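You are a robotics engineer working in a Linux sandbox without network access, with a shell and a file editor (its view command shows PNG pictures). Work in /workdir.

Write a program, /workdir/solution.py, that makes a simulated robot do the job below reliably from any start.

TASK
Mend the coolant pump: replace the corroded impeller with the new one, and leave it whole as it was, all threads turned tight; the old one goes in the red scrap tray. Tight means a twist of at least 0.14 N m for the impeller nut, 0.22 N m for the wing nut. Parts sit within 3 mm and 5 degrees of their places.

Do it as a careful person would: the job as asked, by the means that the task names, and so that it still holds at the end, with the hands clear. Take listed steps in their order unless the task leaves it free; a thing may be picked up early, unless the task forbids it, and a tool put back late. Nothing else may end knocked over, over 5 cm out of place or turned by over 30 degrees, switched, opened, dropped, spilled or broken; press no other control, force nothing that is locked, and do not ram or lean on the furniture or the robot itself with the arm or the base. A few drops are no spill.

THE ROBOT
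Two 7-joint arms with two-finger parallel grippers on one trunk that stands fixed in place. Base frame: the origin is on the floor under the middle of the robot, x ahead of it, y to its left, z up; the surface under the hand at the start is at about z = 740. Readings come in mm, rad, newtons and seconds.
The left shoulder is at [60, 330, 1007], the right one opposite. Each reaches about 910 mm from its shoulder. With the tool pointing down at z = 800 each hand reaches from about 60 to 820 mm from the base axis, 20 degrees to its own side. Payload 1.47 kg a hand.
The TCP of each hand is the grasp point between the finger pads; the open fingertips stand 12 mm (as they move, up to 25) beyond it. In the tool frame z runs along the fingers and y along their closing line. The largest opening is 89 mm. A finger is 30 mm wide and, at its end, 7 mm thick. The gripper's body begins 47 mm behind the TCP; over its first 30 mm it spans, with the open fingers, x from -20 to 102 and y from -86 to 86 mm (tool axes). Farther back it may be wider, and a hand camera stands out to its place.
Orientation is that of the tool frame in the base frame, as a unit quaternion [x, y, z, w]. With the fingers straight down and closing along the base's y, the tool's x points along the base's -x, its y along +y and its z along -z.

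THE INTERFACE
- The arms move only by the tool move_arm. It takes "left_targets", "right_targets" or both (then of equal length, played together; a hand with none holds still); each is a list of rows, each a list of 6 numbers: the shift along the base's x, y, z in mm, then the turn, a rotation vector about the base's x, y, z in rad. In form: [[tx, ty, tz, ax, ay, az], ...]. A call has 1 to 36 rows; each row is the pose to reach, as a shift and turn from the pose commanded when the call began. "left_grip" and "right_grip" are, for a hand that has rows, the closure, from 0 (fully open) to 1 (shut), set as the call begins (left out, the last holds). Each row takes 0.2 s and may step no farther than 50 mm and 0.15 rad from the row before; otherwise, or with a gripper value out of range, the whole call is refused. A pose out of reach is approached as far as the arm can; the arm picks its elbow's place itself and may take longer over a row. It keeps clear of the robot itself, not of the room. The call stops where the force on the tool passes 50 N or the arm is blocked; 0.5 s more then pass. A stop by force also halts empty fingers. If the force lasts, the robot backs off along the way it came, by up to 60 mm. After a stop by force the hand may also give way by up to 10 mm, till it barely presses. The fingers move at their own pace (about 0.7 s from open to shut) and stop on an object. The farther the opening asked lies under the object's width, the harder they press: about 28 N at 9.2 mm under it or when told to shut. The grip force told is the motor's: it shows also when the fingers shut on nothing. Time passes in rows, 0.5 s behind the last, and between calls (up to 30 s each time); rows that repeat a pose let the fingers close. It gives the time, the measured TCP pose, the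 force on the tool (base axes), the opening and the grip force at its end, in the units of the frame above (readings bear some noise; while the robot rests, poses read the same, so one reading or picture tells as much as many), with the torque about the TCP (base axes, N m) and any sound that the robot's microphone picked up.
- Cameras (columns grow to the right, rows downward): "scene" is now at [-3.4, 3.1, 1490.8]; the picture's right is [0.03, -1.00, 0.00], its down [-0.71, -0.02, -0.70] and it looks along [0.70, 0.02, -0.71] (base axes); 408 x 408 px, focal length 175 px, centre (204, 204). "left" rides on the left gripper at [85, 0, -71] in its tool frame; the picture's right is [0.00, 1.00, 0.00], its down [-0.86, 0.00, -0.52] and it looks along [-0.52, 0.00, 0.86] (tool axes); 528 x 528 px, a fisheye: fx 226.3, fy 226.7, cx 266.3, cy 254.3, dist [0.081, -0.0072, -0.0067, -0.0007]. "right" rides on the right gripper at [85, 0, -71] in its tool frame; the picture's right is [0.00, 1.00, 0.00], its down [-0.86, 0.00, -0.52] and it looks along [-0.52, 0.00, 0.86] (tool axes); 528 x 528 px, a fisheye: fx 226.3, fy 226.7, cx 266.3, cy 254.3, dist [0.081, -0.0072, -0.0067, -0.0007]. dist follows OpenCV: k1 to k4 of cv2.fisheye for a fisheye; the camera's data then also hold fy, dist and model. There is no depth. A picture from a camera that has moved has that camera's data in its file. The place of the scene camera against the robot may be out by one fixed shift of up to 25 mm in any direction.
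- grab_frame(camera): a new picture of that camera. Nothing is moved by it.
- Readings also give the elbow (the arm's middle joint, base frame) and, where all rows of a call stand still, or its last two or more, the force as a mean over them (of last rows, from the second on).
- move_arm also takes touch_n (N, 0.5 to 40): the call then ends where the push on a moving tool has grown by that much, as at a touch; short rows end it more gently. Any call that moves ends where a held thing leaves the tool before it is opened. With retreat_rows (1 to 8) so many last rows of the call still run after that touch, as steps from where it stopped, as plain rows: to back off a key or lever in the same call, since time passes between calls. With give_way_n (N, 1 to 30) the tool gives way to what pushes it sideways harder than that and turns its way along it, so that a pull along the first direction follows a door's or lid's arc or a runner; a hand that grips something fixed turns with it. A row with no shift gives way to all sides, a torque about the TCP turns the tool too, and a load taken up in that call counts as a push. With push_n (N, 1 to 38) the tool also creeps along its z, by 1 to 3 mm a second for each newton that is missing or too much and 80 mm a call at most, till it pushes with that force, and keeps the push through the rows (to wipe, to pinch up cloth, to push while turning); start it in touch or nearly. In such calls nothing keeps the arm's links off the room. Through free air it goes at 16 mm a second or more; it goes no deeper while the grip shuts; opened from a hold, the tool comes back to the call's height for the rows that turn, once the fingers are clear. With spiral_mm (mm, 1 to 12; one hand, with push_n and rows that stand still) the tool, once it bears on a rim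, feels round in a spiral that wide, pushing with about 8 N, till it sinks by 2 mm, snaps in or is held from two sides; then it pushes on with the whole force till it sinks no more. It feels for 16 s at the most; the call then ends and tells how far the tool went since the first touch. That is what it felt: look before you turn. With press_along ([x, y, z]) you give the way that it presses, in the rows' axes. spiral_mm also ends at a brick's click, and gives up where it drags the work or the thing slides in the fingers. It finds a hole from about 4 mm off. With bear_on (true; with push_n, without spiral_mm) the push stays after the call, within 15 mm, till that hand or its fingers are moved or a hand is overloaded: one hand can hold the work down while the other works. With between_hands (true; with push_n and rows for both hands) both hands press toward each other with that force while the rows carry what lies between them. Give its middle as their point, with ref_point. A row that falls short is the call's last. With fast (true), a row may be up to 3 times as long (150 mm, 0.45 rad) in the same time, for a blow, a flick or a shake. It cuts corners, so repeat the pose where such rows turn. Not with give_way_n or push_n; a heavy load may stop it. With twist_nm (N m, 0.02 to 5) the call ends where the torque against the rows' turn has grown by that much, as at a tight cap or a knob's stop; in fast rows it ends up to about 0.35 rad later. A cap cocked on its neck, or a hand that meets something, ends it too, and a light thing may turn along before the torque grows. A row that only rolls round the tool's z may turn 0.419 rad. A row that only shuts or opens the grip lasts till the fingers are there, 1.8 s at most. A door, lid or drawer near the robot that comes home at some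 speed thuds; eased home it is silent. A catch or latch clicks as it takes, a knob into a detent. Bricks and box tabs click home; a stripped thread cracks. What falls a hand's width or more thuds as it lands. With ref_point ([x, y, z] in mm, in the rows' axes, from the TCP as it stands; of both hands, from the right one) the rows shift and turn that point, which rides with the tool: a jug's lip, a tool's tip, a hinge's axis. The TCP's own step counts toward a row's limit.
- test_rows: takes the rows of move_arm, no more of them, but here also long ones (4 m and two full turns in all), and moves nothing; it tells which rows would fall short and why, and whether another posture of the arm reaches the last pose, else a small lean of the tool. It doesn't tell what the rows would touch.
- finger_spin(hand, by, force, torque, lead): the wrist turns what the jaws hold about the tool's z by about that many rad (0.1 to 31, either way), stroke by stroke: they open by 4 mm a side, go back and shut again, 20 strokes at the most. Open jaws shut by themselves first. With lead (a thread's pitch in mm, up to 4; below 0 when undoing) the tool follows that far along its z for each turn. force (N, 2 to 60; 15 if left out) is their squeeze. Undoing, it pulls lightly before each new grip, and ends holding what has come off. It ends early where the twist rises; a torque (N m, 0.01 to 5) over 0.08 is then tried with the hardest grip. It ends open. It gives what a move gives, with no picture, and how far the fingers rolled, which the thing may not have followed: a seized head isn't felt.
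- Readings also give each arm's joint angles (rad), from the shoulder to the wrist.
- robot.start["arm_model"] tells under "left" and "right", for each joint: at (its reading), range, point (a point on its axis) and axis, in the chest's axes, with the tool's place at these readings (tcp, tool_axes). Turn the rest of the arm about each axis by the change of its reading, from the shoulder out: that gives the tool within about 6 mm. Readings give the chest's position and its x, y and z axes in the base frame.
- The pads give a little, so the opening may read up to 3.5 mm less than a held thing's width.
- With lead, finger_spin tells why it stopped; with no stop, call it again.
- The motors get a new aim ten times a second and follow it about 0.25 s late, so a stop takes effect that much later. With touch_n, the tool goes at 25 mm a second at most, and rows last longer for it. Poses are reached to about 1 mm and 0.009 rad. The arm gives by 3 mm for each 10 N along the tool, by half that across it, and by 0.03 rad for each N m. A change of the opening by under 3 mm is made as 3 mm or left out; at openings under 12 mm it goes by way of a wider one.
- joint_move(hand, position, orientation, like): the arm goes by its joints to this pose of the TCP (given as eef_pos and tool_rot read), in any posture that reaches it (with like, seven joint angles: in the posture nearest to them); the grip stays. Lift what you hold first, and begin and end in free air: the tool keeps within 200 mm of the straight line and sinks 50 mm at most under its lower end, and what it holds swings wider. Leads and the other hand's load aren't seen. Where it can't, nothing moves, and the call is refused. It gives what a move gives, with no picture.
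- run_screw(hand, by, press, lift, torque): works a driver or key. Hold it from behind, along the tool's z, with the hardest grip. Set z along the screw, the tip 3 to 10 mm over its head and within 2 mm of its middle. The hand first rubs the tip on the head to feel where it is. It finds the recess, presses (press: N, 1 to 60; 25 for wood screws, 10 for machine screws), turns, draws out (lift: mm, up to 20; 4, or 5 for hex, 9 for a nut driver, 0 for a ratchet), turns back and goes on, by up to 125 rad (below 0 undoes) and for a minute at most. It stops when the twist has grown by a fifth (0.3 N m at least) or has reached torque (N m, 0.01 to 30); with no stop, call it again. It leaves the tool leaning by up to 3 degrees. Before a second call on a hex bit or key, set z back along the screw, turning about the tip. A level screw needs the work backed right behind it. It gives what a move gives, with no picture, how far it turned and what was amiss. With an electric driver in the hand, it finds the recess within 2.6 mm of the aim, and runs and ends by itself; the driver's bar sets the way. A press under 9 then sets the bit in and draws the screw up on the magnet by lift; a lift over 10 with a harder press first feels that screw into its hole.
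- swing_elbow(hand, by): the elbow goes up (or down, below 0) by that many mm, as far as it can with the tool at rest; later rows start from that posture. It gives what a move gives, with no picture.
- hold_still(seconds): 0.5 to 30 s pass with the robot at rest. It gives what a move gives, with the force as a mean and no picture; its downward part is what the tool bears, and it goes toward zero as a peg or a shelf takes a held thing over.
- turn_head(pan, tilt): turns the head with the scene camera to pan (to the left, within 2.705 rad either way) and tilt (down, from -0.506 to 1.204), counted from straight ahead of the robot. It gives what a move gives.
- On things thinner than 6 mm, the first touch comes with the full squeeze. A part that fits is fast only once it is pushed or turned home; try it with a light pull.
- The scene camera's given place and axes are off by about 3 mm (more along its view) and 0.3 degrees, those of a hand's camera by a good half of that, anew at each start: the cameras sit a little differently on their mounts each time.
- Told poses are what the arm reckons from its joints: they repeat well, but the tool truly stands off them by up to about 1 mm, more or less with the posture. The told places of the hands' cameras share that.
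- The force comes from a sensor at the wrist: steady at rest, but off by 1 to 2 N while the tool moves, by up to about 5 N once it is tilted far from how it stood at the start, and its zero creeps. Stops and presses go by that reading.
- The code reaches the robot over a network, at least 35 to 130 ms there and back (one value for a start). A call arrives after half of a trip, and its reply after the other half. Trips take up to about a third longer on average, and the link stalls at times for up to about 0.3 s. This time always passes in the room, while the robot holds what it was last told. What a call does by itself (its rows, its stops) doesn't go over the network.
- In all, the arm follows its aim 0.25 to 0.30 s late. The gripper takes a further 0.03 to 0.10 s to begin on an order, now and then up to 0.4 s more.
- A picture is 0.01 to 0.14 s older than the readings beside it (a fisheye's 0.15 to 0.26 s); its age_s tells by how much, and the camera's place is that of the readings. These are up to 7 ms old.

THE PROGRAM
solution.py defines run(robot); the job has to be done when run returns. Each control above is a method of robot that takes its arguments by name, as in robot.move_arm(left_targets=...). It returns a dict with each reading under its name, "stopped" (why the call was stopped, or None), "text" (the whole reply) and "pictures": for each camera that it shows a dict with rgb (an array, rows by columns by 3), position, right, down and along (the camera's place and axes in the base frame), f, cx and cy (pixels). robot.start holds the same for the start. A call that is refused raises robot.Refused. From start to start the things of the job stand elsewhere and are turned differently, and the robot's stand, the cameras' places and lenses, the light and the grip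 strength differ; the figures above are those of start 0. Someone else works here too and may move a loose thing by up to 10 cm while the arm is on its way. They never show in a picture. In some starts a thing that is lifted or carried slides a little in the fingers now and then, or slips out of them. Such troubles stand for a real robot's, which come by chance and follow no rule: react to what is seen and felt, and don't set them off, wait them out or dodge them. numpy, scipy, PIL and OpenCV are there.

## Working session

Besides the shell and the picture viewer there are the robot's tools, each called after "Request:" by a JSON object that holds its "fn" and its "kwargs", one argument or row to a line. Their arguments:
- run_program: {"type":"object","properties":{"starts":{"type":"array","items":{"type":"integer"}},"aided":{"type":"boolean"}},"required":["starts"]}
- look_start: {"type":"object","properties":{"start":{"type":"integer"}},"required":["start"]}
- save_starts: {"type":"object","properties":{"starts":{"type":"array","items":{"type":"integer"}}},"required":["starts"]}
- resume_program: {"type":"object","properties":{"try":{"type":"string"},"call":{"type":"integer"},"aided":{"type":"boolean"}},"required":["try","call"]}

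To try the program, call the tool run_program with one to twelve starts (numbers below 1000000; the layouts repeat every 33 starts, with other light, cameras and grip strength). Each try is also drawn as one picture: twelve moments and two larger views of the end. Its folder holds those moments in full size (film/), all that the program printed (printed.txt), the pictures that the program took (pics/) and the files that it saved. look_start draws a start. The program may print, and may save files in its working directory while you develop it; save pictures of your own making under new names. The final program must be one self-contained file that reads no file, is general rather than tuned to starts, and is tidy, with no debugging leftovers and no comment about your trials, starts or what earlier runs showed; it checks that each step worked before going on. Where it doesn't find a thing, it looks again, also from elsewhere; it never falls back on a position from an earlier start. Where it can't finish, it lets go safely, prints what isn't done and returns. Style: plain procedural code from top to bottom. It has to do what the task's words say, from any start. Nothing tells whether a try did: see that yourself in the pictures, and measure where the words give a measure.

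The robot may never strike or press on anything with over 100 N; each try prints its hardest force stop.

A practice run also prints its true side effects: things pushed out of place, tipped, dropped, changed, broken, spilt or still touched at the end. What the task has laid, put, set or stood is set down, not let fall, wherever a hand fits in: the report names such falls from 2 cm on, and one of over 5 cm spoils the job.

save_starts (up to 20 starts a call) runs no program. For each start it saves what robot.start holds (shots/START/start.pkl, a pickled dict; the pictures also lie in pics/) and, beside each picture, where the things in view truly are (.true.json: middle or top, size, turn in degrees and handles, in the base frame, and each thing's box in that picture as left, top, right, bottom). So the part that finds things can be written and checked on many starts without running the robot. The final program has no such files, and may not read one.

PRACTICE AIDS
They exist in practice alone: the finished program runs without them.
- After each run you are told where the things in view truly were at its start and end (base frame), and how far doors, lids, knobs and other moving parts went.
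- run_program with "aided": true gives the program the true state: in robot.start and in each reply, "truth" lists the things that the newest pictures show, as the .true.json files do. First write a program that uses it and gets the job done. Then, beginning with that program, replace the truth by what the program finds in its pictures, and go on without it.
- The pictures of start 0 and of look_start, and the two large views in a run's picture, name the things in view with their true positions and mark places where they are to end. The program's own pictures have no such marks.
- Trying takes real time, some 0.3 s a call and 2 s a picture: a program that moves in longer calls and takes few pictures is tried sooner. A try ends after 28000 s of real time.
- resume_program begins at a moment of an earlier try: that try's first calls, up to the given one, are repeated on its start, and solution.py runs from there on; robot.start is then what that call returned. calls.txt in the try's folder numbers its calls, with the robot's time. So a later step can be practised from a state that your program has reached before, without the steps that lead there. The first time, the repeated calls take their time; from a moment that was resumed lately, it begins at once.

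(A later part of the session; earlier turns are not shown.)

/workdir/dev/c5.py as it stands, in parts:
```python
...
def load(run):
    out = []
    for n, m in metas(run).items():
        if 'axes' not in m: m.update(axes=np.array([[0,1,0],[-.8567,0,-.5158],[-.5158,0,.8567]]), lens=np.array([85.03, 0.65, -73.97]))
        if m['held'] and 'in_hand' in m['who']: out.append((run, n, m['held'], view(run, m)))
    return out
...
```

Request:
{"fn": "run_program", "kwargs": {
  "starts": [430,431,432,433,434,435,436,437,438,439,440,441],
  "aided": false
}}

```text
start 430: the program ran to its end; ended at 952 s after 554 calls; force stops 0; side effects: none; picture: runs/047_start430/film.png
truly, at the start (base frame, mm): new impeller middle [680.0, -156.0, 753.0], turned -177.0 degrees; pump cover middle [585.0, 50.0, 837.0], turned -90.0 degrees; impeller nut middle [585.0, 50.0, 837.0], turned -90.0 degrees; wing nut middle [585.0, 110.0, 836.0], turned -90.0 degrees; wing nut middle [585.0, -10.0, 836.0], turned -90.0 degrees; red scrap tray top [583.0, 196.0, 744.0], turned 159.0 degrees
truly, at the end (base frame, mm): pump cover middle [585.0, 50.0, 837.0], turned -90.0 degrees; impeller nut middle [585.0, 50.0, 837.0], turned 178.0 degrees; wing nut middle [585.0, 110.0, 836.0], turned 97.0 degrees; wing nut middle [585.0, -10.0, 836.0], turned 97.0 degrees; corroded impeller middle [584.0, 195.0, 757.0], turned 33.0 degrees; red scrap tray top [583.0, 196.0, 744.0], turned 159.0 degrees; scrap tray middle [583.0, 196.0, 752.0], turned 159.0 degrees
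The new impeller slipped out of the fingers.
The new impeller slipped out of the fingers.
The pump is mended and the corroded impeller lies in the scrap tray.

start 431: the program ran to its end; ended at 1050 s after 667 calls; force stops 0; side effects: none; picture: runs/047_start431/film.png
truly, at the start (base frame, mm): new impeller middle [632.0, -209.0, 753.0], turned -175.0 degrees; pump cover middle [585.0, -100.0, 837.0], turned -90.0 degrees; wing nut middle [585.0, -40.0, 836.0], turned -90.0 degrees; wing nut middle [585.0, -160.0, 836.0], turned -90.0 degrees; red scrap tray top [565.0, 54.0, 744.0], turned -50.0 degrees; scrap tray middle [565.0, 54.0, 752.0], turned -50.0 degrees
truly, at the end (base frame, mm): new impeller middle [585.0, -100.0, 818.0], turned 147.0 degrees; pump cover middle [585.0, -99.0, 837.0], turned -90.0 degrees; impeller nut middle [585.0, -100.0, 837.0], turned 170.0 degrees; wing nut middle [585.0, -40.0, 836.0], turned -74.0 degrees; wing nut middle [585.0, -160.0, 836.0], turned 104.0 degrees; corroded impeller middle [568.0, 56.0, 757.0], turned 39.0 degrees; red scrap tray top [565.0, 54.0, 744.0], turned -50.0 degrees
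The first wing nut slipped out of the fingers.
The pump is mended and the corroded impeller lies in the scrap tray.

start 432: the program ran to its end; ended at 930 s after 550 calls; force stops 0; side effects: none; picture: runs/047_start432/film.png
truly, at the start (base frame, mm): new impeller middle [652.0, -196.0, 753.0], turned -87.0 degrees; pump cover middle [635.0, 0.0, 837.0], turned -90.0 degrees; wing nut middle [635.0, 60.0, 836.0], turned -90.0 degrees; wing nut middle [635.0, -60.0, 836.0], turned -90.0 degrees; red scrap tray top [603.0, 155.0, 744.0], turned 70.0 degrees; scrap tray middle [603.0, 155.0, 752.0], turned 70.0 degrees
truly, at the end (base frame, mm): pump cover middle [636.0, 0.0, 837.0], turned -90.0 degrees; impeller nut middle [635.0, 0.0, 837.0], turned 174.0 degrees; wing nut middle [635.0, 60.0, 836.0], turned 95.0 degrees; wing nut middle [635.0, -60.0, 836.0], turned 101.0 degrees; corroded impeller middle [602.0, 159.0, 757.0], turned 52.0 degrees; red scrap tray top [603.0, 155.0, 744.0], turned 70.0 degrees
The pump is mended and the corroded impeller lies in the scrap tray.

start 433: the program ran to its end; ended at 951 s after 565 calls; force stops 0; side effects: none; picture: runs/047_start433/film.png
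truly, at the start (base frame, mm): new impeller middle [747.0, -65.0, 753.0], turned 123.0 degrees; pump cover middle [585.0, -50.0, 837.0], turned -90.0 degrees; impeller nut middle [585.0, -50.0, 837.0], turned -90.0 degrees; wing nut middle [585.0, 10.0, 836.0], turned -90.0 degrees; wing nut middle [585.0, -110.0, 836.0], turned -90.0 degrees; red scrap tray top [670.0, 180.0, 744.0], turned -90.0 degrees
truly, at the end (base frame, mm): pump cover middle [585.0, -49.0, 837.0], turned -90.0 degrees; impeller nut middle [585.0, -50.0, 837.0], turned 145.0 degrees; wing nut middle [585.0, 10.0, 836.0], turned 95.0 degrees; wing nut middle [585.0, -110.0, 836.0], turned -70.0 degrees; corroded impeller middle [672.0, 182.0, 757.0], turned -130.0 degrees; red scrap tray top [670.0, 180.0, 744.0], turned -90.0 degrees
The second wing nut slipped out of the fingers.
The pump is mended and the corroded impeller lies in the scrap tray.

start 434: the program ran to its end; ended at 940 s after 566 calls; force stops 0; side effects: none; picture: runs/047_start434/film.png
truly, at the start (base frame, mm): new impeller middle [659.0, -214.0, 753.0], turned 80.0 degrees; pump cover middle [585.0, -50.0, 837.0], turned -90.0 degrees; impeller nut middle [585.0, -50.0, 837.0], turned -90.0 degrees; wing nut middle [585.0, 10.0, 836.0], turned -90.0 degrees; wing nut middle [585.0, -110.0, 836.0], turned -90.0 degrees; red scrap tray top [670.0, 180.0, 744.0], turned -90.0 degrees; scrap tray middle [670.0, 180.0, 752.0], turned -90.0 degrees
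truly, at the end (base frame, mm): pump cover middle [585.0, -49.0, 837.0], turned -90.0 degrees; impeller nut middle [585.0, -50.0, 837.0], turned 167.0 degrees; wing nut middle [585.0, 10.0, 836.0], turned 97.0 degrees; wing nut middle [585.0, -110.0, 836.0], turned 110.0 degrees; corroded impeller middle [674.0, 179.0, 757.0], turned -132.0 degrees; red scrap tray top [670.0, 180.0, 744.0], turned -90.0 degrees
The pump is mended and the corroded impeller lies in the scrap tray.

start 435: the program ran to its end; ended at 959 s after 570 calls; force stops 0; side effects: none; picture: runs/047_start435/film.png
truly, at the start (base frame, mm): new impeller middle [728.0, -168.0, 753.0], turned 4.0 degrees; pump cover middle [635.0, -50.0, 837.0], turned -90.0 degrees; wing nut middle [635.0, 10.0, 836.0], turned -90.0 degrees; wing nut middle [635.0, -110.0, 836.0], turned -90.0 degrees; red scrap tray top [720.0, 180.0, 744.0], turned -90.0 degrees
truly, at the end (base frame, mm): pump cover middle [635.0, -49.0, 837.0], turned -90.0 degrees; impeller nut middle [635.0, -50.0, 837.0], turned 165.0 degrees; wing nut middle [635.0, 10.0, 836.0], turned 94.0 degrees; wing nut middle [635.0, -110.0, 836.0], turned 107.0 degrees; corroded impeller middle [724.0, 186.0, 757.0], turned -128.0 degrees; red scrap tray top [720.0, 180.0, 744.0], turned -90.0 degrees
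The second wing nut slipped out of the fingers.
The pump is mended and the corroded impeller lies in the scrap tray.

start 436: the program ran to its end; ended at 952 s after 665 calls; force stops 0; side effects: cp nut on the floor; picture: runs/047_start436/film.png
truly, at the start (base frame, mm): new impeller middle [696.0, -188.0, 753.0], turned -115.0 degrees; pump cover middle [685.0, -50.0, 837.0], turned -90.0 degrees; wing nut middle [685.0, 10.0, 836.0], turned -90.0 degrees; wing nut middle [685.0, -110.0, 836.0], turned -90.0 degrees; red scrap tray top [724.0, 101.0, 744.0], turned 53.0 degrees
truly, at the end (base frame, mm): new impeller middle [685.0, -50.0, 819.0], turned -142.0 degrees; pump cover middle [405.0, -90.0, 758.0], turned -93.0 degrees; wing nut middle [506.0, 91.0, 750.0], turned -96.0 degrees; wing nut middle [505.0, -190.0, 750.0], turned -96.0 degrees; corroded impeller middle [717.0, 106.0, 757.0], turned -42.0 degrees; red scrap tray top [724.0, 101.0, 744.0], turned 53.0 degrees
The impeller nut slipped out of the fingers.
The impeller nut slipped out of the fingers.
Stopped: the impeller nut is nowhere to be seen.
Not done: tighten the impeller nut; fit the cover; tighten one wing nut; tighten the other wing nut; check the work.

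start 437: the program ran to its end; ended at 937 s after 547 calls; force stops 0; side effects: none; picture: runs/047_start437/film.png
truly, at the start (base frame, mm): new impeller middle [642.0, -200.0, 753.0], turned -137.0 degrees; pump cover middle [585.0, -50.0, 837.0], turned -90.0 degrees; impeller nut middle [585.0, -50.0, 837.0], turned -90.0 degrees; wing nut middle [585.0, 10.0, 836.0], turned -90.0 degrees; wing nut middle [585.0, -110.0, 836.0], turned -90.0 degrees; red scrap tray top [579.0, 109.0, 744.0], turned -165.0 degrees; scrap tray middle [579.0, 109.0, 752.0], turned -165.0 degrees
truly, at the end (base frame, mm): pump cover middle [586.0, -50.0, 837.0], turned -90.0 degrees; impeller nut middle [585.0, -50.0, 837.0], turned 52.0 degrees; wing nut middle [585.0, 10.0, 836.0], turned 104.0 degrees; wing nut middle [585.0, -110.0, 836.0], turned 104.0 degrees; corroded impeller middle [581.0, 113.0, 757.0], turned 41.0 degrees; red scrap tray top [579.0, 109.0, 744.0], turned -165.0 degrees
The cover slipped out of the fingers.
The pump is mended and the corroded impeller lies in the scrap tray.

start 438: the program ran to its end; ended at 932 s after 549 calls; force stops 0; side effects: none; picture: runs/047_start438/film.png
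truly, at the start (base frame, mm): new impeller middle [508.0, 96.0, 753.0], turned -113.0 degrees; pump cover middle [585.0, 0.0, 837.0], turned -90.0 degrees; wing nut middle [585.0, 60.0, 836.0], turned -90.0 degrees; wing nut middle [585.0, -60.0, 836.0], turned -90.0 degrees; red scrap tray top [722.0, -81.0, 744.0], turned -91.0 degrees
truly, at the end (base frame, mm): pump cover middle [585.0, 0.0, 837.0], turned -90.0 degrees; impeller nut middle [585.0, 0.0, 837.0], turned 171.0 degrees; wing nut middle [585.0, 60.0, 836.0], turned 44.0 degrees; wing nut middle [585.0, -60.0, 836.0], turned 101.0 degrees; corroded impeller middle [716.0, -89.0, 757.0], turned -178.0 degrees; red scrap tray top [722.0, -81.0, 744.0], turned -91.0 degrees
The pump is mended and the corroded impeller lies in the scrap tray.

start 439: the program ran to its end; ended at 994 s after 572 calls; force stops 0; side effects: none; picture: runs/047_start439/film.png
truly, at the start (base frame, mm): new impeller middle [711.0, -213.0, 753.0], turned 126.0 degrees; pump cover middle [635.0, 0.0, 837.0], turned -90.0 degrees; wing nut middle [635.0, 60.0, 836.0], turned -90.0 degrees; wing nut middle [635.0, -60.0, 836.0], turned -90.0 degrees; red scrap tray top [720.0, 230.0, 744.0], turned -90.0 degrees
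truly, at the end (base frame, mm): pump cover middle [635.0, 1.0, 837.0], turned -90.0 degrees; impeller nut middle [635.0, 0.0, 837.0], turned 166.0 degrees; wing nut middle [635.0, 60.0, 836.0], turned 89.0 degrees; wing nut middle [635.0, -60.0, 836.0], turned -68.0 degrees; corroded impeller middle [721.0, 232.0, 757.0], turned -94.0 degrees; red scrap tray top [720.0, 230.0, 744.0], turned -90.0 degrees
The pump is mended and the corroded impeller lies in the scrap tray.

start 440: the program ran to its end; ended at 942 s after 534 calls; force stops 0; side effects: none; picture: runs/047_start440/film.png
truly, at the start (base frame, mm): new impeller middle [743.0, -124.0, 753.0], turned -89.0 degrees; pump cover middle [585.0, 50.0, 837.0], turned -90.0 degrees; wing nut middle [585.0, 110.0, 836.0], turned -90.0 degrees; wing nut middle [585.0, -10.0, 836.0], turned -90.0 degrees; red scrap tray top [670.0, 280.0, 744.0], turned -90.0 degrees; scrap tray middle [670.0, 280.0, 752.0], turned -90.0 degrees
truly, at the end (base frame, mm): pump cover middle [585.0, 50.0, 837.0], turned -90.0 degrees; impeller nut middle [585.0, 50.0, 837.0], turned -177.0 degrees; wing nut middle [585.0, 110.0, 836.0], turned 96.0 degrees; wing nut middle [585.0, -10.0, 836.0], turned 99.0 degrees; corroded impeller middle [671.0, 278.0, 757.0], turned -92.0 degrees; red scrap tray top [670.0, 280.0, 744.0], turned -90.0 degrees
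The pump is mended and the corroded impeller lies in the scrap tray.

start 441: the program ran to its end; ended at 1181 s after 776 calls; force stops 0; side effects: none; picture: runs/047_start441/film.png
truly, at the start (base frame, mm): new impeller middle [600.0, -213.0, 753.0], turned 45.0 degrees; pump cover middle [585.0, 50.0, 837.0], turned -90.0 degrees; impeller nut middle [585.0, 50.0, 837.0], turned -90.0 degrees; wing nut middle [585.0, 110.0, 836.0], turned -90.0 degrees; wing nut middle [585.0, -10.0, 836.0], turned -90.0 degrees; red scrap tray top [670.0, 280.0, 744.0], turned -90.0 degrees; scrap tray middle [670.0, 280.0, 752.0], turned -90.0 degrees
truly, at the end (base frame, mm): pump cover middle [585.0, 50.0, 837.0], turned -90.0 degrees; impeller nut middle [585.0, 50.0, 837.0], turned -61.0 degrees; wing nut middle [585.0, 110.0, 836.0], turned 101.0 degrees; wing nut middle [585.0, -10.0, 836.0], turned 108.0 degrees; corroded impeller middle [671.0, 284.0, 757.0], turned -88.0 degrees; red scrap tray top [670.0, 280.0, 744.0], turned -90.0 degrees
The impeller nut slipped out of the fingers.
The impeller nut slipped out of the fingers.
The second wing nut slipped out of the fingers.
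The pump is mended and the corroded impeller lies in the scrap tray.
```

View /workdir/runs/047_start436/film.png

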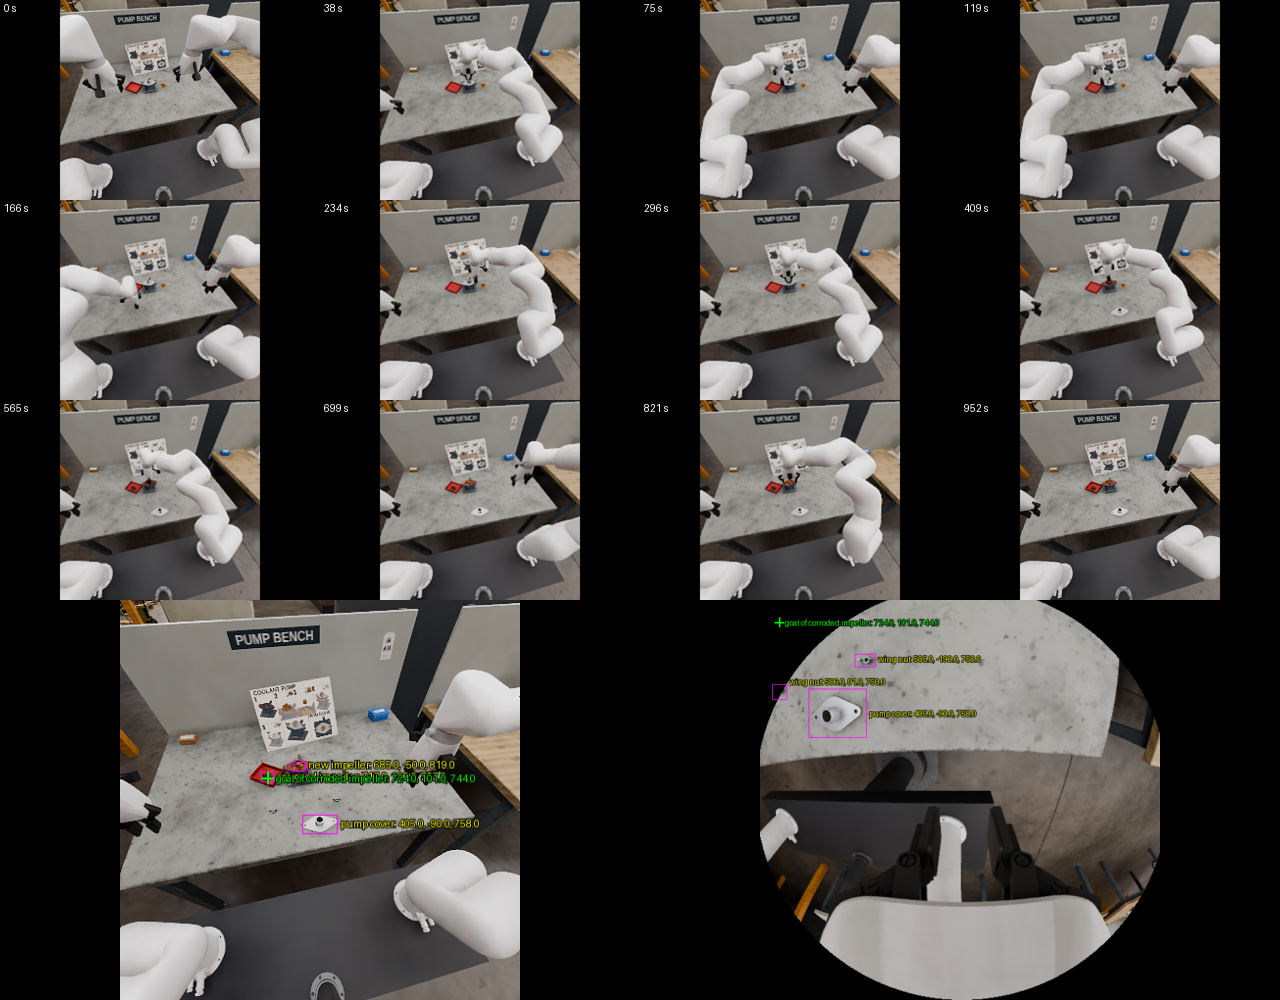

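View /workdir/runs/047_start441/film.png

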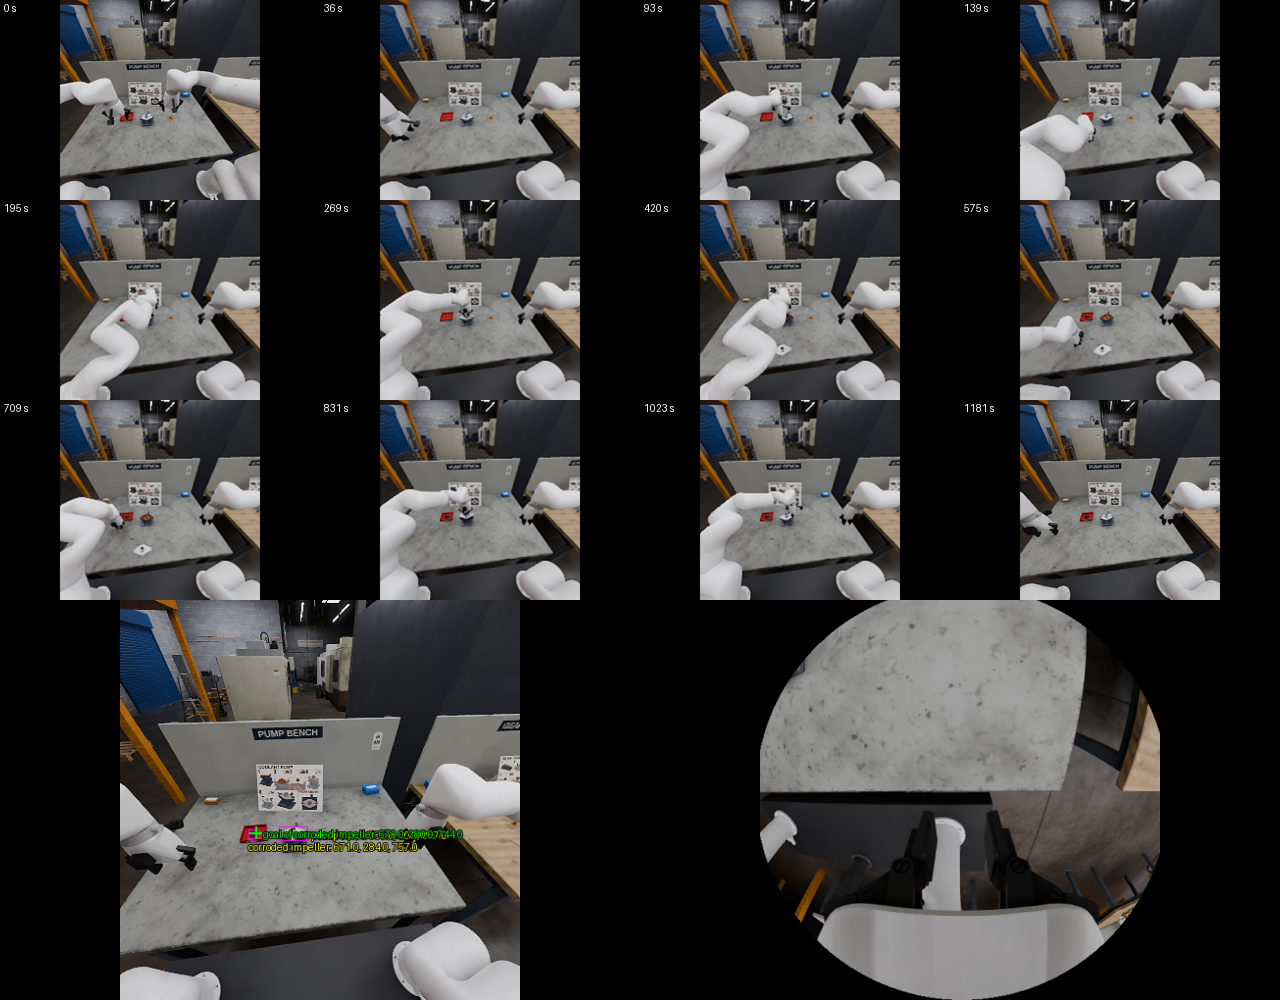

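```bash
cd /workdir && ls runs/047_start436 && ls runs/047_start436/pics | wc -l && cat runs/047_start436/printed.txt && sed -n 1,5p runs/047_start436/calls.txt | cut -c1-250 && grep -n -i -E "left the tool|thud|sound" runs/047_start436/calls.txt | cut -c1-250 | head -20
```

```text
calls.txt
film
film.png
pics
printed.txt
solution.py
162
The impeller nut slipped out of the fingers.
The impeller nut slipped out of the fingers.
Stopped: the impeller nut is nowhere to be seen.
Not done: tighten the impeller nut; fit the cover; tighten one wing nut; tighten the other wing nut; check the work.
1 3.6 s joint_move
2 7.5 s joint_move
3 7.7 s test_rows
4 11.4 s move_arm
5 13.2 s move_arm
```

```bash
cd /workdir && ls runs/047_start436/pics | grep png | tr '\n' ' '; echo; awk '$2>560 && $2<760' runs/047_start436/calls.txt | tr '\n' ';' | cut -c1-6000; echo; python3 - <<'E'
import json,glob
for f in sorted(glob.glob('runs/047_start436/pics/*.json')):
    d=json.load(open(f))
    print(f.split('/')[-1],[round(x) for x in d['position']],[round(x,2) for x in d['along']])
E
```

```text
000_left.png 000_right.png 000_scene.png 008_left.png 014_right.png 020_right.png 025_right.png 029_right.png 040_left.png 046_left.png 052_left.png 057_left.png 301_left.png 310_left.png 322_left.png 331_right.png 336_right.png 346_right.png 371_right.png 384_right.png 388_right.png 394_right.png 398_right.png 403_right.png 424_right.png 428_right.png 432_right.png 436_right.png 440_right.png 444_right.png 448_right.png 454_left.png 461_right.png 465_right.png 471_left.png 477_right.png 481_right.png 485_right.png 490_right.png 494_right.png 498_right.png 502_right.png 506_right.png 513_left.png 519_right.png 523_right.png 530_left.png 546_right.png 550_right.png 554_right.png 558_right.png 563_right.png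 567_right.png 571_right.png 577_left.png 583_right.png 587_right.png 593_left.png 600_right.png 604_right.png 608_right.png 612_right.png 616_right.png 620_right.png 624_right.png 628_right.png 634_left.png 640_right.png 646_right.png 652_left.png 668_right.png 672_right.png 676_right.png 680_right.png 686_right.png 690_right.png 694_right.png 700_left.png 707_right.png 712_right.png 718_left.png 
314 561.2 s move_arm;315 563.5 s move_arm;316 564.4 s move_arm;317 565.5 s move_arm;318 566.5 s move_arm;319 567.8 s move_arm;320 570.8 s joint_move;321 570.9 s test_rows;322 572.0 s move_arm;323 574.0 s move_arm;324 575.5 s move_arm;325 575.8 s grab_frame;326 576.8 s move_arm;327 579.2 s move_arm;328 580.3 s move_arm;329 580.5 s test_rows;330 582.0 s move_arm;331 583.4 s move_arm;332 585.2 s move_arm;333 586.4 s move_arm;334 586.7 s test_rows;335 588.1 s move_arm;336 589.6 s move_arm;337 590.7 s move_arm;338 590.9 s grab_frame;339 591.1 s test_rows;340 593.6 s move_arm;341 594.7 s move_arm;342 594.8 s grab_frame;343 595.0 s test_rows;344 596.6 s move_arm;345 598.1 s move_arm;346 599.1 s move_arm;347 599.3 s grab_frame;348 599.5 s test_rows;349 602.0 s move_arm;350 603.0 s move_arm;351 603.2 s grab_frame;352 603.4 s test_rows;353 605.1 s move_arm;354 606.1 s move_arm;355 607.2 s move_arm;356 607.4 s grab_frame;357 608.0 s test_rows;358 609.5 s move_arm;359 610.3 s move_arm;360 611.4 s move_arm;361 613.7 s move_arm;362 616.2 s move_arm;363 618.5 s move_arm;364 619.4 s move_arm;365 620.4 s move_arm;366 622.1 s move_arm;367 623.4 s move_arm;368 623.6 s test_rows;369 624.8 s move_arm;370 626.7 s move_arm;371 628.0 s move_arm;372 628.1 s test_rows;373 629.4 s move_arm;374 630.3 s move_arm;375 631.4 s move_arm;376 631.5 s grab_frame;377 631.7 s test_rows;378 633.2 s move_arm;379 634.3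 s move_arm;380 634.4 s grab_frame;381 634.7 s test_rows;382 636.8 s move_arm;383 637.8 s move_arm;384 638.0 s grab_frame;385 638.2 s test_rows;386 640.0 s move_arm;387 641.0 s move_arm;388 641.2 s grab_frame;389 641.4 s test_rows;390 643.9 s move_arm;391 645.0 s move_arm;392 645.1 s grab_frame;393 645.4 s test_rows;394 647.7 s move_arm;395 648.7 s move_arm;396 648.9 s grab_frame;397 649.1 s test_rows;398 651.2 s move_arm;399 652.3 s move_arm;400 652.4 s grab_frame;401 653.4 s move_arm;402 655.9 s joint_move;403 656.0 s test_rows;404 658.2 s move_arm;405 659.3 s move_arm;406 659.5 s grab_frame;407 660.5 s move_arm;408 662.5 s joint_move;409 662.6 s test_rows;410 664.1 s move_arm;411 665.2 s move_arm;412 665.4 s grab_frame;413 665.6 s test_rows;414 667.7 s move_arm;415 668.8 s move_arm;416 669.0 s grab_frame;417 669.9 s move_arm;418 671.7 s joint_move;419 671.8 s test_rows;420 673.3 s move_arm;421 674.4 s move_arm;422 674.5 s grab_frame;423 675.5 s move_arm;424 677.4 s joint_move;425 677.6 s test_rows;426 682.1 s move_arm;427 684.0 s move_arm;428 684.1 s grab_frame;429 684.3 s test_rows;430 687.2 s move_arm;431 689.0 s move_arm;432 689.3 s grab_frame;433 689.5 s test_rows;434 691.8 s move_arm;435 693.6 s move_arm;436 693.8 s grab_frame;437 694.0 s test_rows;438 696.9 s move_arm;439 698.8 s move_arm;440 698.9 s grab_frame;441 699.2 s test_rows;442 701.0 s move_arm;443 702.1 s move_arm;444 702.3 s grab_frame;445 702.5 s test_rows;446 705.0 s move_arm;447 706.0 s move_arm;448 706.2 s grab_frame;449 706.5 s test_rows;450 708.8 s move_arm;451 709.9 s move_arm;452 710.1 s grab_frame;453 710.3 s test_rows;454 712.5 s move_arm;455 713.6 s move_arm;456 713.8 s grab_frame;457 714.7 s move_arm;458 717.1 s joint_move;459 717.3 s test_rows;460 720.2 s move_arm;461 722.0 s move_arm;462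 723.1 s move_arm;463 723.2 s grab_frame;464 724.2 s move_arm;465 726.3 s joint_move;466 726.4 s test_rows;467 727.9 s move_arm;468 729.0 s move_arm;469 729.1 s grab_frame;470 729.4 s test_rows;471 732.2 s move_arm;472 734.0 s move_arm;473 734.2 s grab_frame;474 735.1 s move_arm;475 737.7 s joint_move;476 737.8 s test_rows;477 739.5 s move_arm;478 740.6 s move_arm;479 740.8 s grab_frame;480 741.7 s move_arm;481 743.7 s joint_move;482 743.9 s test_rows;483 746.7 s move_arm;484 750.8 s move_arm;485 752.6 s move_arm;486 753.7 s move_arm;487 756.0 s move_arm;488 757.2 s move_arm;489 758.3 s move_arm;490 759.4 s move_arm;491 759.6 s test_rows;

000_left.json [272, 161, 1184] [0.52, 0.0, -0.86]
000_right.json [309, -242, 1156] [0.52, 0.0, -0.86]
000_scene.json [-14, -19, 1479] [0.59, -0.13, -0.8]
008_left.json [600, 0, 1150] [-0.51, 0.0, -0.86]
014_right.json [680, -47, 970] [-0.52, 0.0, -0.86]
020_right.json [686, 33, 971] [0.0, -0.52, -0.86]
025_right.json [686, -137, 971] [0.0, 0.52, -0.85]
029_right.json [772, -53, 970] [-0.52, 0.0, -0.86]
040_left.json [686, -50, 970] [-0.52, 0.0, -0.86]
046_left.json [654, -115, 970] [0.0, 0.52, -0.85]
052_left.json [654, 56, 971] [-0.0, -0.52, -0.86]
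057_left.json [739, -30, 971] [-0.52, 0.0, -0.86]
301_left.json [489, 66, 895] [-0.51, 0.03, -0.86]
310_left.json [772, 169, 971] [-0.34, -0.38, -0.86]
322_left.json [715, 106, 1021] [-0.52, -0.0, -0.86]
331_right.json [748, -244, 895] [-0.34, 0.39, -0.86]
336_right.json [752, -252, 895] [-0.34, 0.39, -0.86]
346_right.json [685, 35, 971] [-0.0, -0.52, -0.85]
371_right.json [629, -265, 884] [-0.52, -0.03, -0.86]
384_right.json [650, -105, 1021] [-0.52, 0.01, -0.85]
388_right.json [617, -296, 970] [-0.52, 0.01, -0.85]
394_right.json [617, -210, 970] [-0.0, -0.52, -0.85]
398_right.json [616, -381, 970] [0.01, 0.52, -0.85]
403_right.json [702, -295, 971] [-0.51, -0.0, -0.86]
424_right.json [544, -272, 1021] [-0.52, 0.0, -0.86]
428_right.json [544, -141, 1021] [-0.51, 0.0, -0.86]
432_right.json [544, -402, 1021] [-0.52, 0.0, -0.86]
436_right.json [414, -272, 1021] [-0.52, 0.0, -0.86]
440_right.json [599, -1, 1151] [-0.51, 0.0, -0.86]
444_right.json [659, -281, 1021] [-0.51, 0.0, -0.86]
448_right.json [659, -1, 1021] [-0.52, 0.0, -0.86]
454_left.json [660, 280, 1020] [-0.52, 0.01, -0.86]
461_right.json [439, -281, 1021] [-0.52, 0.0, -0.86]
465_right.json [440, -1, 1021] [-0.52, 0.0, -0.86]
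471_left.json [440, 281, 1021] [-0.51, 0.0, -0.86]
477_right.json [685, -51, 971] [-0.52, 0.0, -0.86]
481_right.json [545, -271, 1021] [-0.52, 0.0, -0.86]
485_right.json [545, -142, 1022] [-0.52, 0.0, -0.86]
490_right.json [545, -402, 1021] [-0.52, 0.0, -0.86]
494_right.json [415, -272, 1021] [-0.52, 0.0, -0.86]
498_right.json [599, -1, 1151] [-0.52, 0.0, -0.86]
502_right.json [660, -281, 1021] [-0.52, 0.0, -0.86]
506_right.json [660, -1, 1021] [-0.52, 0.0, -0.86]
513_left.json [659, 281, 1021] [-0.52, 0.0, -0.86]
519_right.json [439, -281, 1022] [-0.52, 0.0, -0.86]
523_right.json [440, -2, 1021] [-0.52, 0.0, -0.86]
530_left.json [440, 281, 1021] [-0.52, 0.0, -0.86]
546_right.json [544, -271, 1021] [-0.52, -0.0, -0.86]
550_right.json [544, -141, 1021] [-0.52, -0.0, -0.86]
554_right.json [545, -402, 1021] [-0.52, 0.0, -0.86]
558_right.json [414, -272, 1021] [-0.52, 0.0, -0.86]
563_right.json [599, -1, 1150] [-0.52, -0.0, -0.86]
567_right.json [660, -281, 1020] [-0.52, 0.0, -0.86]
571_right.json [659, -1, 1021] [-0.52, 0.0, -0.86]
577_left.json [660, 280, 1020] [-0.52, 0.0, -0.86]
583_right.json [439, -281, 1022] [-0.51, -0.0, -0.86]
587_right.json [439, -1, 1022] [-0.51, -0.0, -0.86]
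593_left.json [440, 282, 1021] [-0.52, 0.0, -0.86]
600_right.json [685, -51, 971] [-0.51, -0.0, -0.86]
604_right.json [544, -271, 1020] [-0.52, 0.0, -0.86]
608_right.json [544, -141, 1020] [-0.52, 0.0, -0.86]
612_right.json [544, -402, 1020] [-0.52, 0.0, -0.86]
616_right.json [414, -272, 1020] [-0.52, 0.0, -0.86]
620_right.json [599, -1, 1150] [-0.52, 0.0, -0.86]
624_right.json [659, -281, 1020] [-0.52, 0.0, -0.86]
628_right.json [660, -2, 1020] [-0.52, 0.0, -0.86]
634_left.json [660, 281, 1020] [-0.52, 0.0, -0.86]
640_right.json [440, -281, 1021] [-0.52, 0.0, -0.86]
646_right.json [440, -1, 1021] [-0.52, 0.0, -0.86]
652_left.json [439, 281, 1021] [-0.52, -0.0, -0.86]
668_right.json [545, -271, 1021] [-0.52, 0.0, -0.86]
672_right.json [545, -141, 1021] [-0.52, 0.0, -0.86]
676_right.json [545, -401, 1021] [-0.52, -0.0, -0.86]
680_right.json [415, -271, 1021] [-0.52, -0.0, -0.86]
686_right.json [599, -1, 1151] [-0.52, -0.0, -0.86]
690_right.json [659, -281, 1022] [-0.51, 0.0, -0.86]
694_right.json [658, -1, 1022] [-0.51, 0.0, -0.86]
700_left.json [660, 280, 1020] [-0.52, -0.0, -0.86]
707_right.json [441, -281, 1020] [-0.52, -0.0, -0.85]
712_right.json [439, -2, 1021] [-0.51, 0.0, -0.86]
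718_left.json [439, 281, 1021] [-0.52, 0.0, -0.86]
```

```bash
cd /workdir && python3 - <<'E'
from PIL import Image, ImageDraw
names=['371_right','384_right','388_right','394_right','398_right','403_right','424_right','428_right','432_right']
W=Image.new('RGB',(3*528,3*400))
for i,n in enumerate(names):
    im=Image.open(f'runs/047_start436/pics/{n}.png').convert('RGB').crop((0,0,528,400))
    ImageDraw.Draw(im).text((4,4),n,fill=(255,255,0))
    W.paste(im,(i%3*528,i//3*400))
W.save('tmp/m436.png')
E
```

```text
(no output)
```

View /workdir/tmp/m436.png

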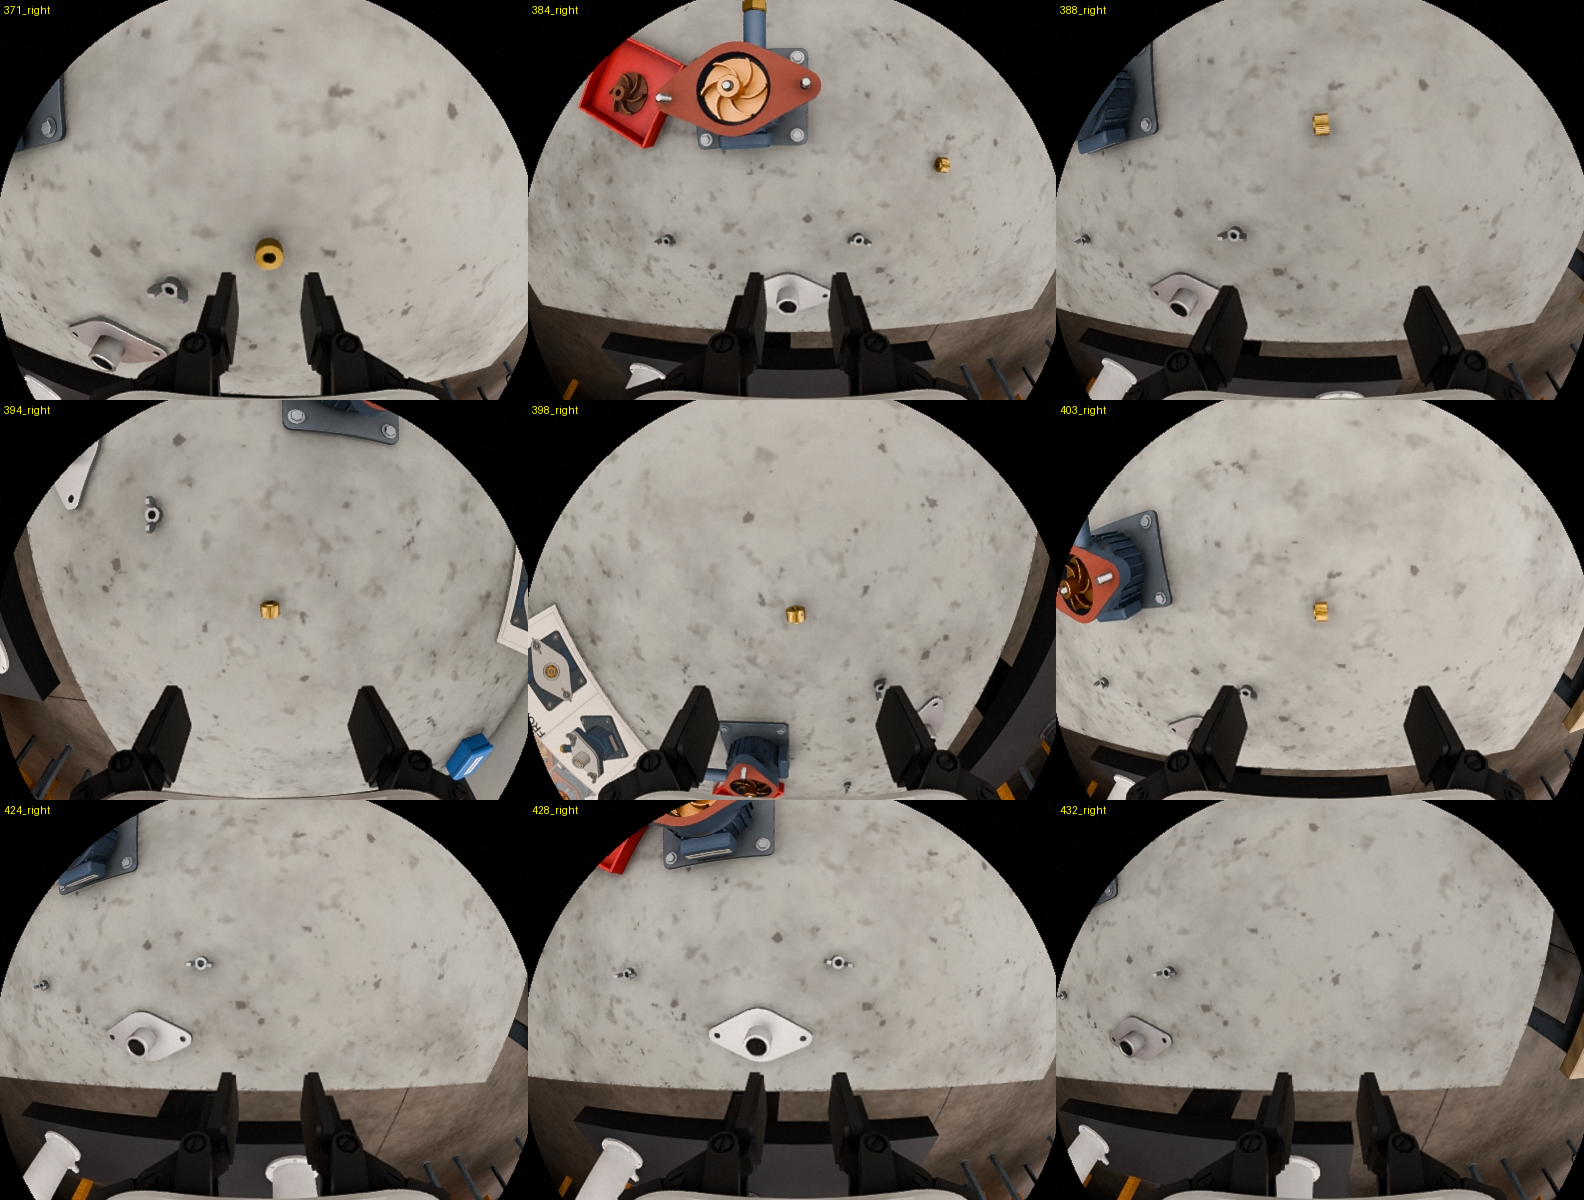

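```bash
cd /workdir && ls dev && ls runs | sed 's/_start.*//' | uniq -c | tr '\n' ' ' && for d in runs/03[0-9]_* runs/04[0-9]_*; do if grep -q "impeller nut slipped" $d/printed.txt 2>/dev/null; then h=$(grep -c -i -E "force_drop|DROP_|forced" $d/solution.py); echo "$d harness=$h n=$(grep -c 'impeller nut slipped' $d/printed.txt) $(grep -E 'Stopped|mended' $d/printed.txt | cut -c1-80)"; fi; done; cat dev/debug.py
```

```text
base.py
brief.sh
c1.py
c2.py
c3.py
c4.py
c5.py
c6.py
c7.py
c8.py
c9.py
debug.py
e1.py
e10.py
e11.py
e12.py
e2.py
e3.py
e4.py
e5.py
e6.py
e7.py
e8.py
e9.py
h1.py
h2.py
h3.py
h4.py
h5.py
h6.py
m.py
mont.py
o.png
rec.py
rp.py
sc.sh
sol_v1.py
sol_v2.py
sol_v3.py
sol_v4.py
sol_v5.py
sol_v6.py
sol_v7.py
sol_v8.py
sum.sh
t1.py
t10.py
t11.py
t12.py
t13.py
t14.py
t15.py
t16.py
t17.py
t18.py
t19.py
t2.py
t3.py
t4.py
t5.py
t6.py
t7.py
t8.py
t9.py
tq.py
v.py
      1 002       1 004       1 005       1 006       1 007       2 008       1 009       1 010       1 011       1 012       1 013       1 014       1 015       1 016       1 017       8 018      12 019       1 021       1 022       2 023       8 024       1 025      12 026       2 027      12 028      12 029      10 030       8 031       8 032      12 033      12 034       1 035      12 036      12 037      12 038      12 039      12 040      12 041      12 042      12 043      12 044       8 045      12 046      12 047 runs/031_start274 harness=0 n=1 Stopped: a part slipped out of the fingers.
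runs/031_start275 harness=0 n=1 Stopped: the second wing nut lies where no hand gets at it.
runs/031_start276 harness=0 n=1 Stopped: the second wing nut lies where no hand gets at it.
runs/031_start277 harness=0 n=1 The pump is mended and the corroded impeller lies in the scrap tray.
runs/031_start278 harness=0 n=1 Stopped: the second wing nut lies where no hand gets at it.
runs/031_start279 harness=0 n=1 The pump is mended and the corroded impeller lies in the scrap tray.
runs/031_start280 harness=0 n=1 Stopped: the impeller nut lies where no hand gets at it.
runs/031_start281 harness=0 n=1 The pump is mended and the corroded impeller lies in the scrap tray.
runs/032_start282 harness=0 n=1 Stopped: the impeller nut cannot be stood up again.
runs/032_start283 harness=0 n=1 The pump is mended and the corroded impeller lies in the scrap tray.
runs/032_start284 harness=0 n=2 The pump is mended and the corroded impeller lies in the scrap tray.
runs/032_start285 harness=0 n=1 The pump is mended and the corroded impeller lies in the scrap tray.
runs/032_start286 harness=0 n=1 The pump is mended and the corroded impeller lies in the scrap tray.
runs/032_start287 harness=0 n=1 The pump is mended and the corroded impeller lies in the scrap tray.
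runs/032_start288 harness=0 n=2 Stopped: the impeller nut cannot be put down.
runs/032_start289 harness=0 n=1 Stopped: the impeller nut cannot be stood up again.
runs/034_start309 harness=0 n=1 The pump is mended and the corroded impeller lies in the scrap tray.
runs/037_start331 harness=0 n=1 Stopped: the impeller nut is not between the fingers.
runs/039_start360 harness=0 n=1 The pump is mended and the corroded impeller lies in the scrap tray.
runs/039_start376 harness=0 n=1 The pump is mended and the corroded impeller lies in the scrap tray.
runs/041_start343 harness=0 n=1 The pump is mended and the corroded impeller lies in the scrap tray.
runs/041_start345 harness=0 n=1 The pump is mended and the corroded impeller lies in the scrap tray.
runs/041_start346 harness=0 n=1 The pump is mended and the corroded impeller lies in the scrap tray.
runs/041_start347 harness=0 n=1 The pump is mended and the corroded impeller lies in the scrap tray.
runs/041_start348 harness=0 n=1 The pump is mended and the corroded impeller lies in the scrap tray.
runs/041_start350 harness=0 n=1 The pump is mended and the corroded impeller lies in the scrap tray.
runs/041_start352 harness=0 n=1 The pump is mended and the corroded impeller lies in the scrap tray.
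runs/041_start353 harness=0 n=1 The pump is mended and the corroded impeller lies in the scrap tray.
runs/041_start355 harness=0 n=1 The pump is mended and the corroded impeller lies in the scrap tray.
runs/042_start380 harness=0 n=1 The pump is mended and the corroded impeller lies in the scrap tray.
runs/043_start394 harness=0 n=1 The pump is mended and the corroded impeller lies in the scrap tray.
runs/043_start399 harness=0 n=1 The pump is mended and the corroded impeller lies in the scrap tray.
runs/044_start412 harness=0 n=1 The pump is mended and the corroded impeller lies in the scrap tray.
runs/045_start396 harness=0 n=1 The pump is mended and the corroded impeller lies in the scrap tray.
runs/046_start403 harness=0 n=1 The pump is mended and the corroded impeller lies in the scrap tray.
runs/046_start415 harness=0 n=1 The pump is mended and the corroded impeller lies in the scrap tray.
runs/047_start436 harness=0 n=2 Stopped: the impeller nut is nowhere to be seen.
runs/047_start441 harness=0 n=2 The pump is mended and the corroded impeller lies in the scrap tray.


# ======== development wrapper (never part of the final program) ========
import pickle as _pk, sys as _sys, time as _time, traceback as _tb
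_LOG = open('log.txt', 'w')
_META = []
def _f(v, n=1):
    if v is None: return 'None'
    if isinstance(v, Record): return getattr(v, 'name', 'rec').replace(' ', '_')
    if isinstance(v, (bool, np.bool_, str)): return str(v)
    if isinstance(v, (list, tuple)): return '(' + ' '.join(_f(x, n) for x in v) + ')'
    if isinstance(v, np.ndarray): return '(' + ' '.join('%.*f' % (n, x) for x in v.ravel()[:8]) + ')'
    if isinstance(v, (int, float, np.number)): return '%.*f' % (n, v)
    return type(v).__name__
def _log(*a):
    print(*a, file=_LOG, flush=True)
class _Spy:
    def __init__(self, robot):
        self.r, self.n, self.start, self.Refused, self.truth = robot, 0, robot.start, robot.Refused, []
    def __getattr__(self, name):
        def call(**kw):
            self.n += 1
            try: r = getattr(self.r, name)(**kw)
            except self.Refused as e:
                _log('#%d REFUSED' % self.n, name, e); raise
            if 'truth' in r: self.truth = r['truth']
            if name == 'grab_frame':
                h = kw['camera']
                arm = [a for a in job.arms if a.name == h][0]
                _META.append(dict(n=self.n, cam=h, truth=r.get('truth'), pos=job.reply[h + '_eef_pos'], rot=job.reply[h + '_tool_rot'], bias=arm.bias.copy(), lens=arm.lens, axes=arm.lens_axes, held=arm.held and arm.held.name, who=[f.name for f in _tb.extract_stack()[-5:-1]]))
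                _pk.dump(_META, open('meta.pkl', 'wb'))
                _log('#%d pic %s' % (self.n, h))
                return r
            h = kw.get('hand') or ('left' if 'left_targets' in kw else 'right')
            if h + '_eef_pos' not in r: _log('#%d' % self.n, name, r['text'][:250].replace('every row is in reach', 'ok')); return r
            m = Rotation.from_quat(r[h + '_tool_rot']).as_matrix()
            rows = kw.get(h + '_targets', [[0] * 6])
            extra = [l for l in r['text'].split('\n') if l and not l.startswith(('clock', 'left_', 'right_', 'chest', 'head', 'stop')) and 'joints allow' not in l]
            _log('#%d t%.0f %s n%d%s%s p%s y%.2f l%.3f F%s M%s g%.1f j7%.1f %s %s' % (self.n, r['clock'], h[0], len(rows), ' G%.0f' % (88.9 * (1 - kw[h + '_grip'])) if h + '_grip' in kw else '', ''.join(' %s%g' % (k[:2], v) for k, v in kw.items() if k in ('touch_n', 'twist_nm', 'push_n', 'spiral_mm')), _f(np.array(r[h + '_eef_pos'])), np.arctan2(-m[0, 1], m[1, 1]), np.hypot(*m[:2, 2]), _f(np.array(r[h + '_ft_force'])), _f(np.array(r[h + '_moment']), 2), r[h + '_finger_gap'], r[h + '_joint angles'][6], 'STOP:' + r['stopped'][:60] if r['stopped'] else '', ' '.join(extra)[:200]))
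            return r
        return call
def _true(part):
    key = {'cover': 'pump cover'}.get(part.name, 'wing nut' if 'wing' in part.name else part.name)
    return ' '.join('T%s y%s t%s' % (_f(np.array(t['centre']), 0), t.get('yaw'), t.get('tilt')) for t in job.robot.truth if t['name'] == key and 'centre' in t)
def _wrap(name, after=None, enter=False):
    fn = globals()[name]
    def inner(*a, **k):
        if enter: _log('>> %s' % name, _f(a))
        t = _time.process_time()
        r = fn(*a, **k)
        _log('  << %s%s = %s %s%s' % (name, _f([x for x in a if isinstance(x, Record) and hasattr(x, 'name')]), _f(r, 3 if name in ('in_hand', 'cover_plate') else 2), after(r, *a) if after else '', ' cpu%.1f' % (_time.process_time() - t) if _time.process_time() - t > 1 else ''))
        return r
    globals()[name] = inner
_wrap('match', lambda r, *a: a[1])
_wrap('measure'); _wrap('cover_plate')
_wrap('spot', lambda r, v, p, *a: _f(p.xy) + ' ' + _true(p))
_wrap('inspect', lambda r, v, p: _f(p.xy) + ' ' + _true(p))
_wrap('in_hand', lambda r, arm: _true(arm.held))
_wrap('spot_tray', lambda r, v: (_f(job.tray.xy) + ' A%.0f ' % cv2.contourArea(job.tray.outline) if job.tray else '') + ' '.join(str(t['top']) for t in job.robot.truth if t['name'] == 'red scrap tray'))
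_wrap('calibrate', lambda r, arm: 'pump %s %.4f lens %s bias %s' % (_f(job.pump.xy, 2), job.pump.yaw, _f(arm.lens, 2), _f(arm.bias, 2)), True)
_wrap('back_off', lambda r, arm, p: 'strokes %d home ' % p.strokes + _f(p.home, 2), True)
_wrap('repose', lambda r, vs, p, *a: 'views %d score %.2f at %s lean %.0f yaw %.2f ' % (len(vs), r.score, _f(r.xy), np.degrees(r.lean), r.yaw) + (_true(p) if len(vs) > 1 else ''))
_wrap('free_spot'); _wrap('tray_place'); _wrap('lies_in_tray')
for _n in ('grasp', 'set_down', 'offer', 'press_on', 'put_on', 'screw_on', 'tighten', 'fetch', 'park', 'search', 'search_tray', 'recover', 'turn_over', 'find'): _wrap(_n, None, True)
def _dump(k):
    state = {a: b for a, b in vars(job).items() if a not in ('robot', 'reply')}
    _pk.dump(state, open('state%d.pkl' % k, 'wb'))
def _step(k, words, fn):
    def inner():
        _log('==== STEP %d %s (call %d, t%.0f)' % (k, words, job.robot.n, job.reply['clock']))
        _dump(k)
        if k >= globals().get('STOP_AT', 99): raise Unfinished('dev stop')
        fn()
    return words, inner
STEPS[:] = [_step(k, *s) for k, s in enumerate(STEPS)]
_run = run
def run(robot):
    spy = _Spy(robot)
    if 'RESUME' not in globals(): return _run(spy)
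    folder, k, spy.n = RESUME
    vars(job).update(_pk.load(open('%s/state%d.pkl' % (folder, k), 'rb')))
    job.robot, job.reply = spy, robot.start
    if 'TEST' in globals(): return TEST()
    try:
        for _, step in STEPS[k:]: step()
    except (Unfinished, Dropped) as e: print('Stopped', repr(e))
    clear_hands()
```

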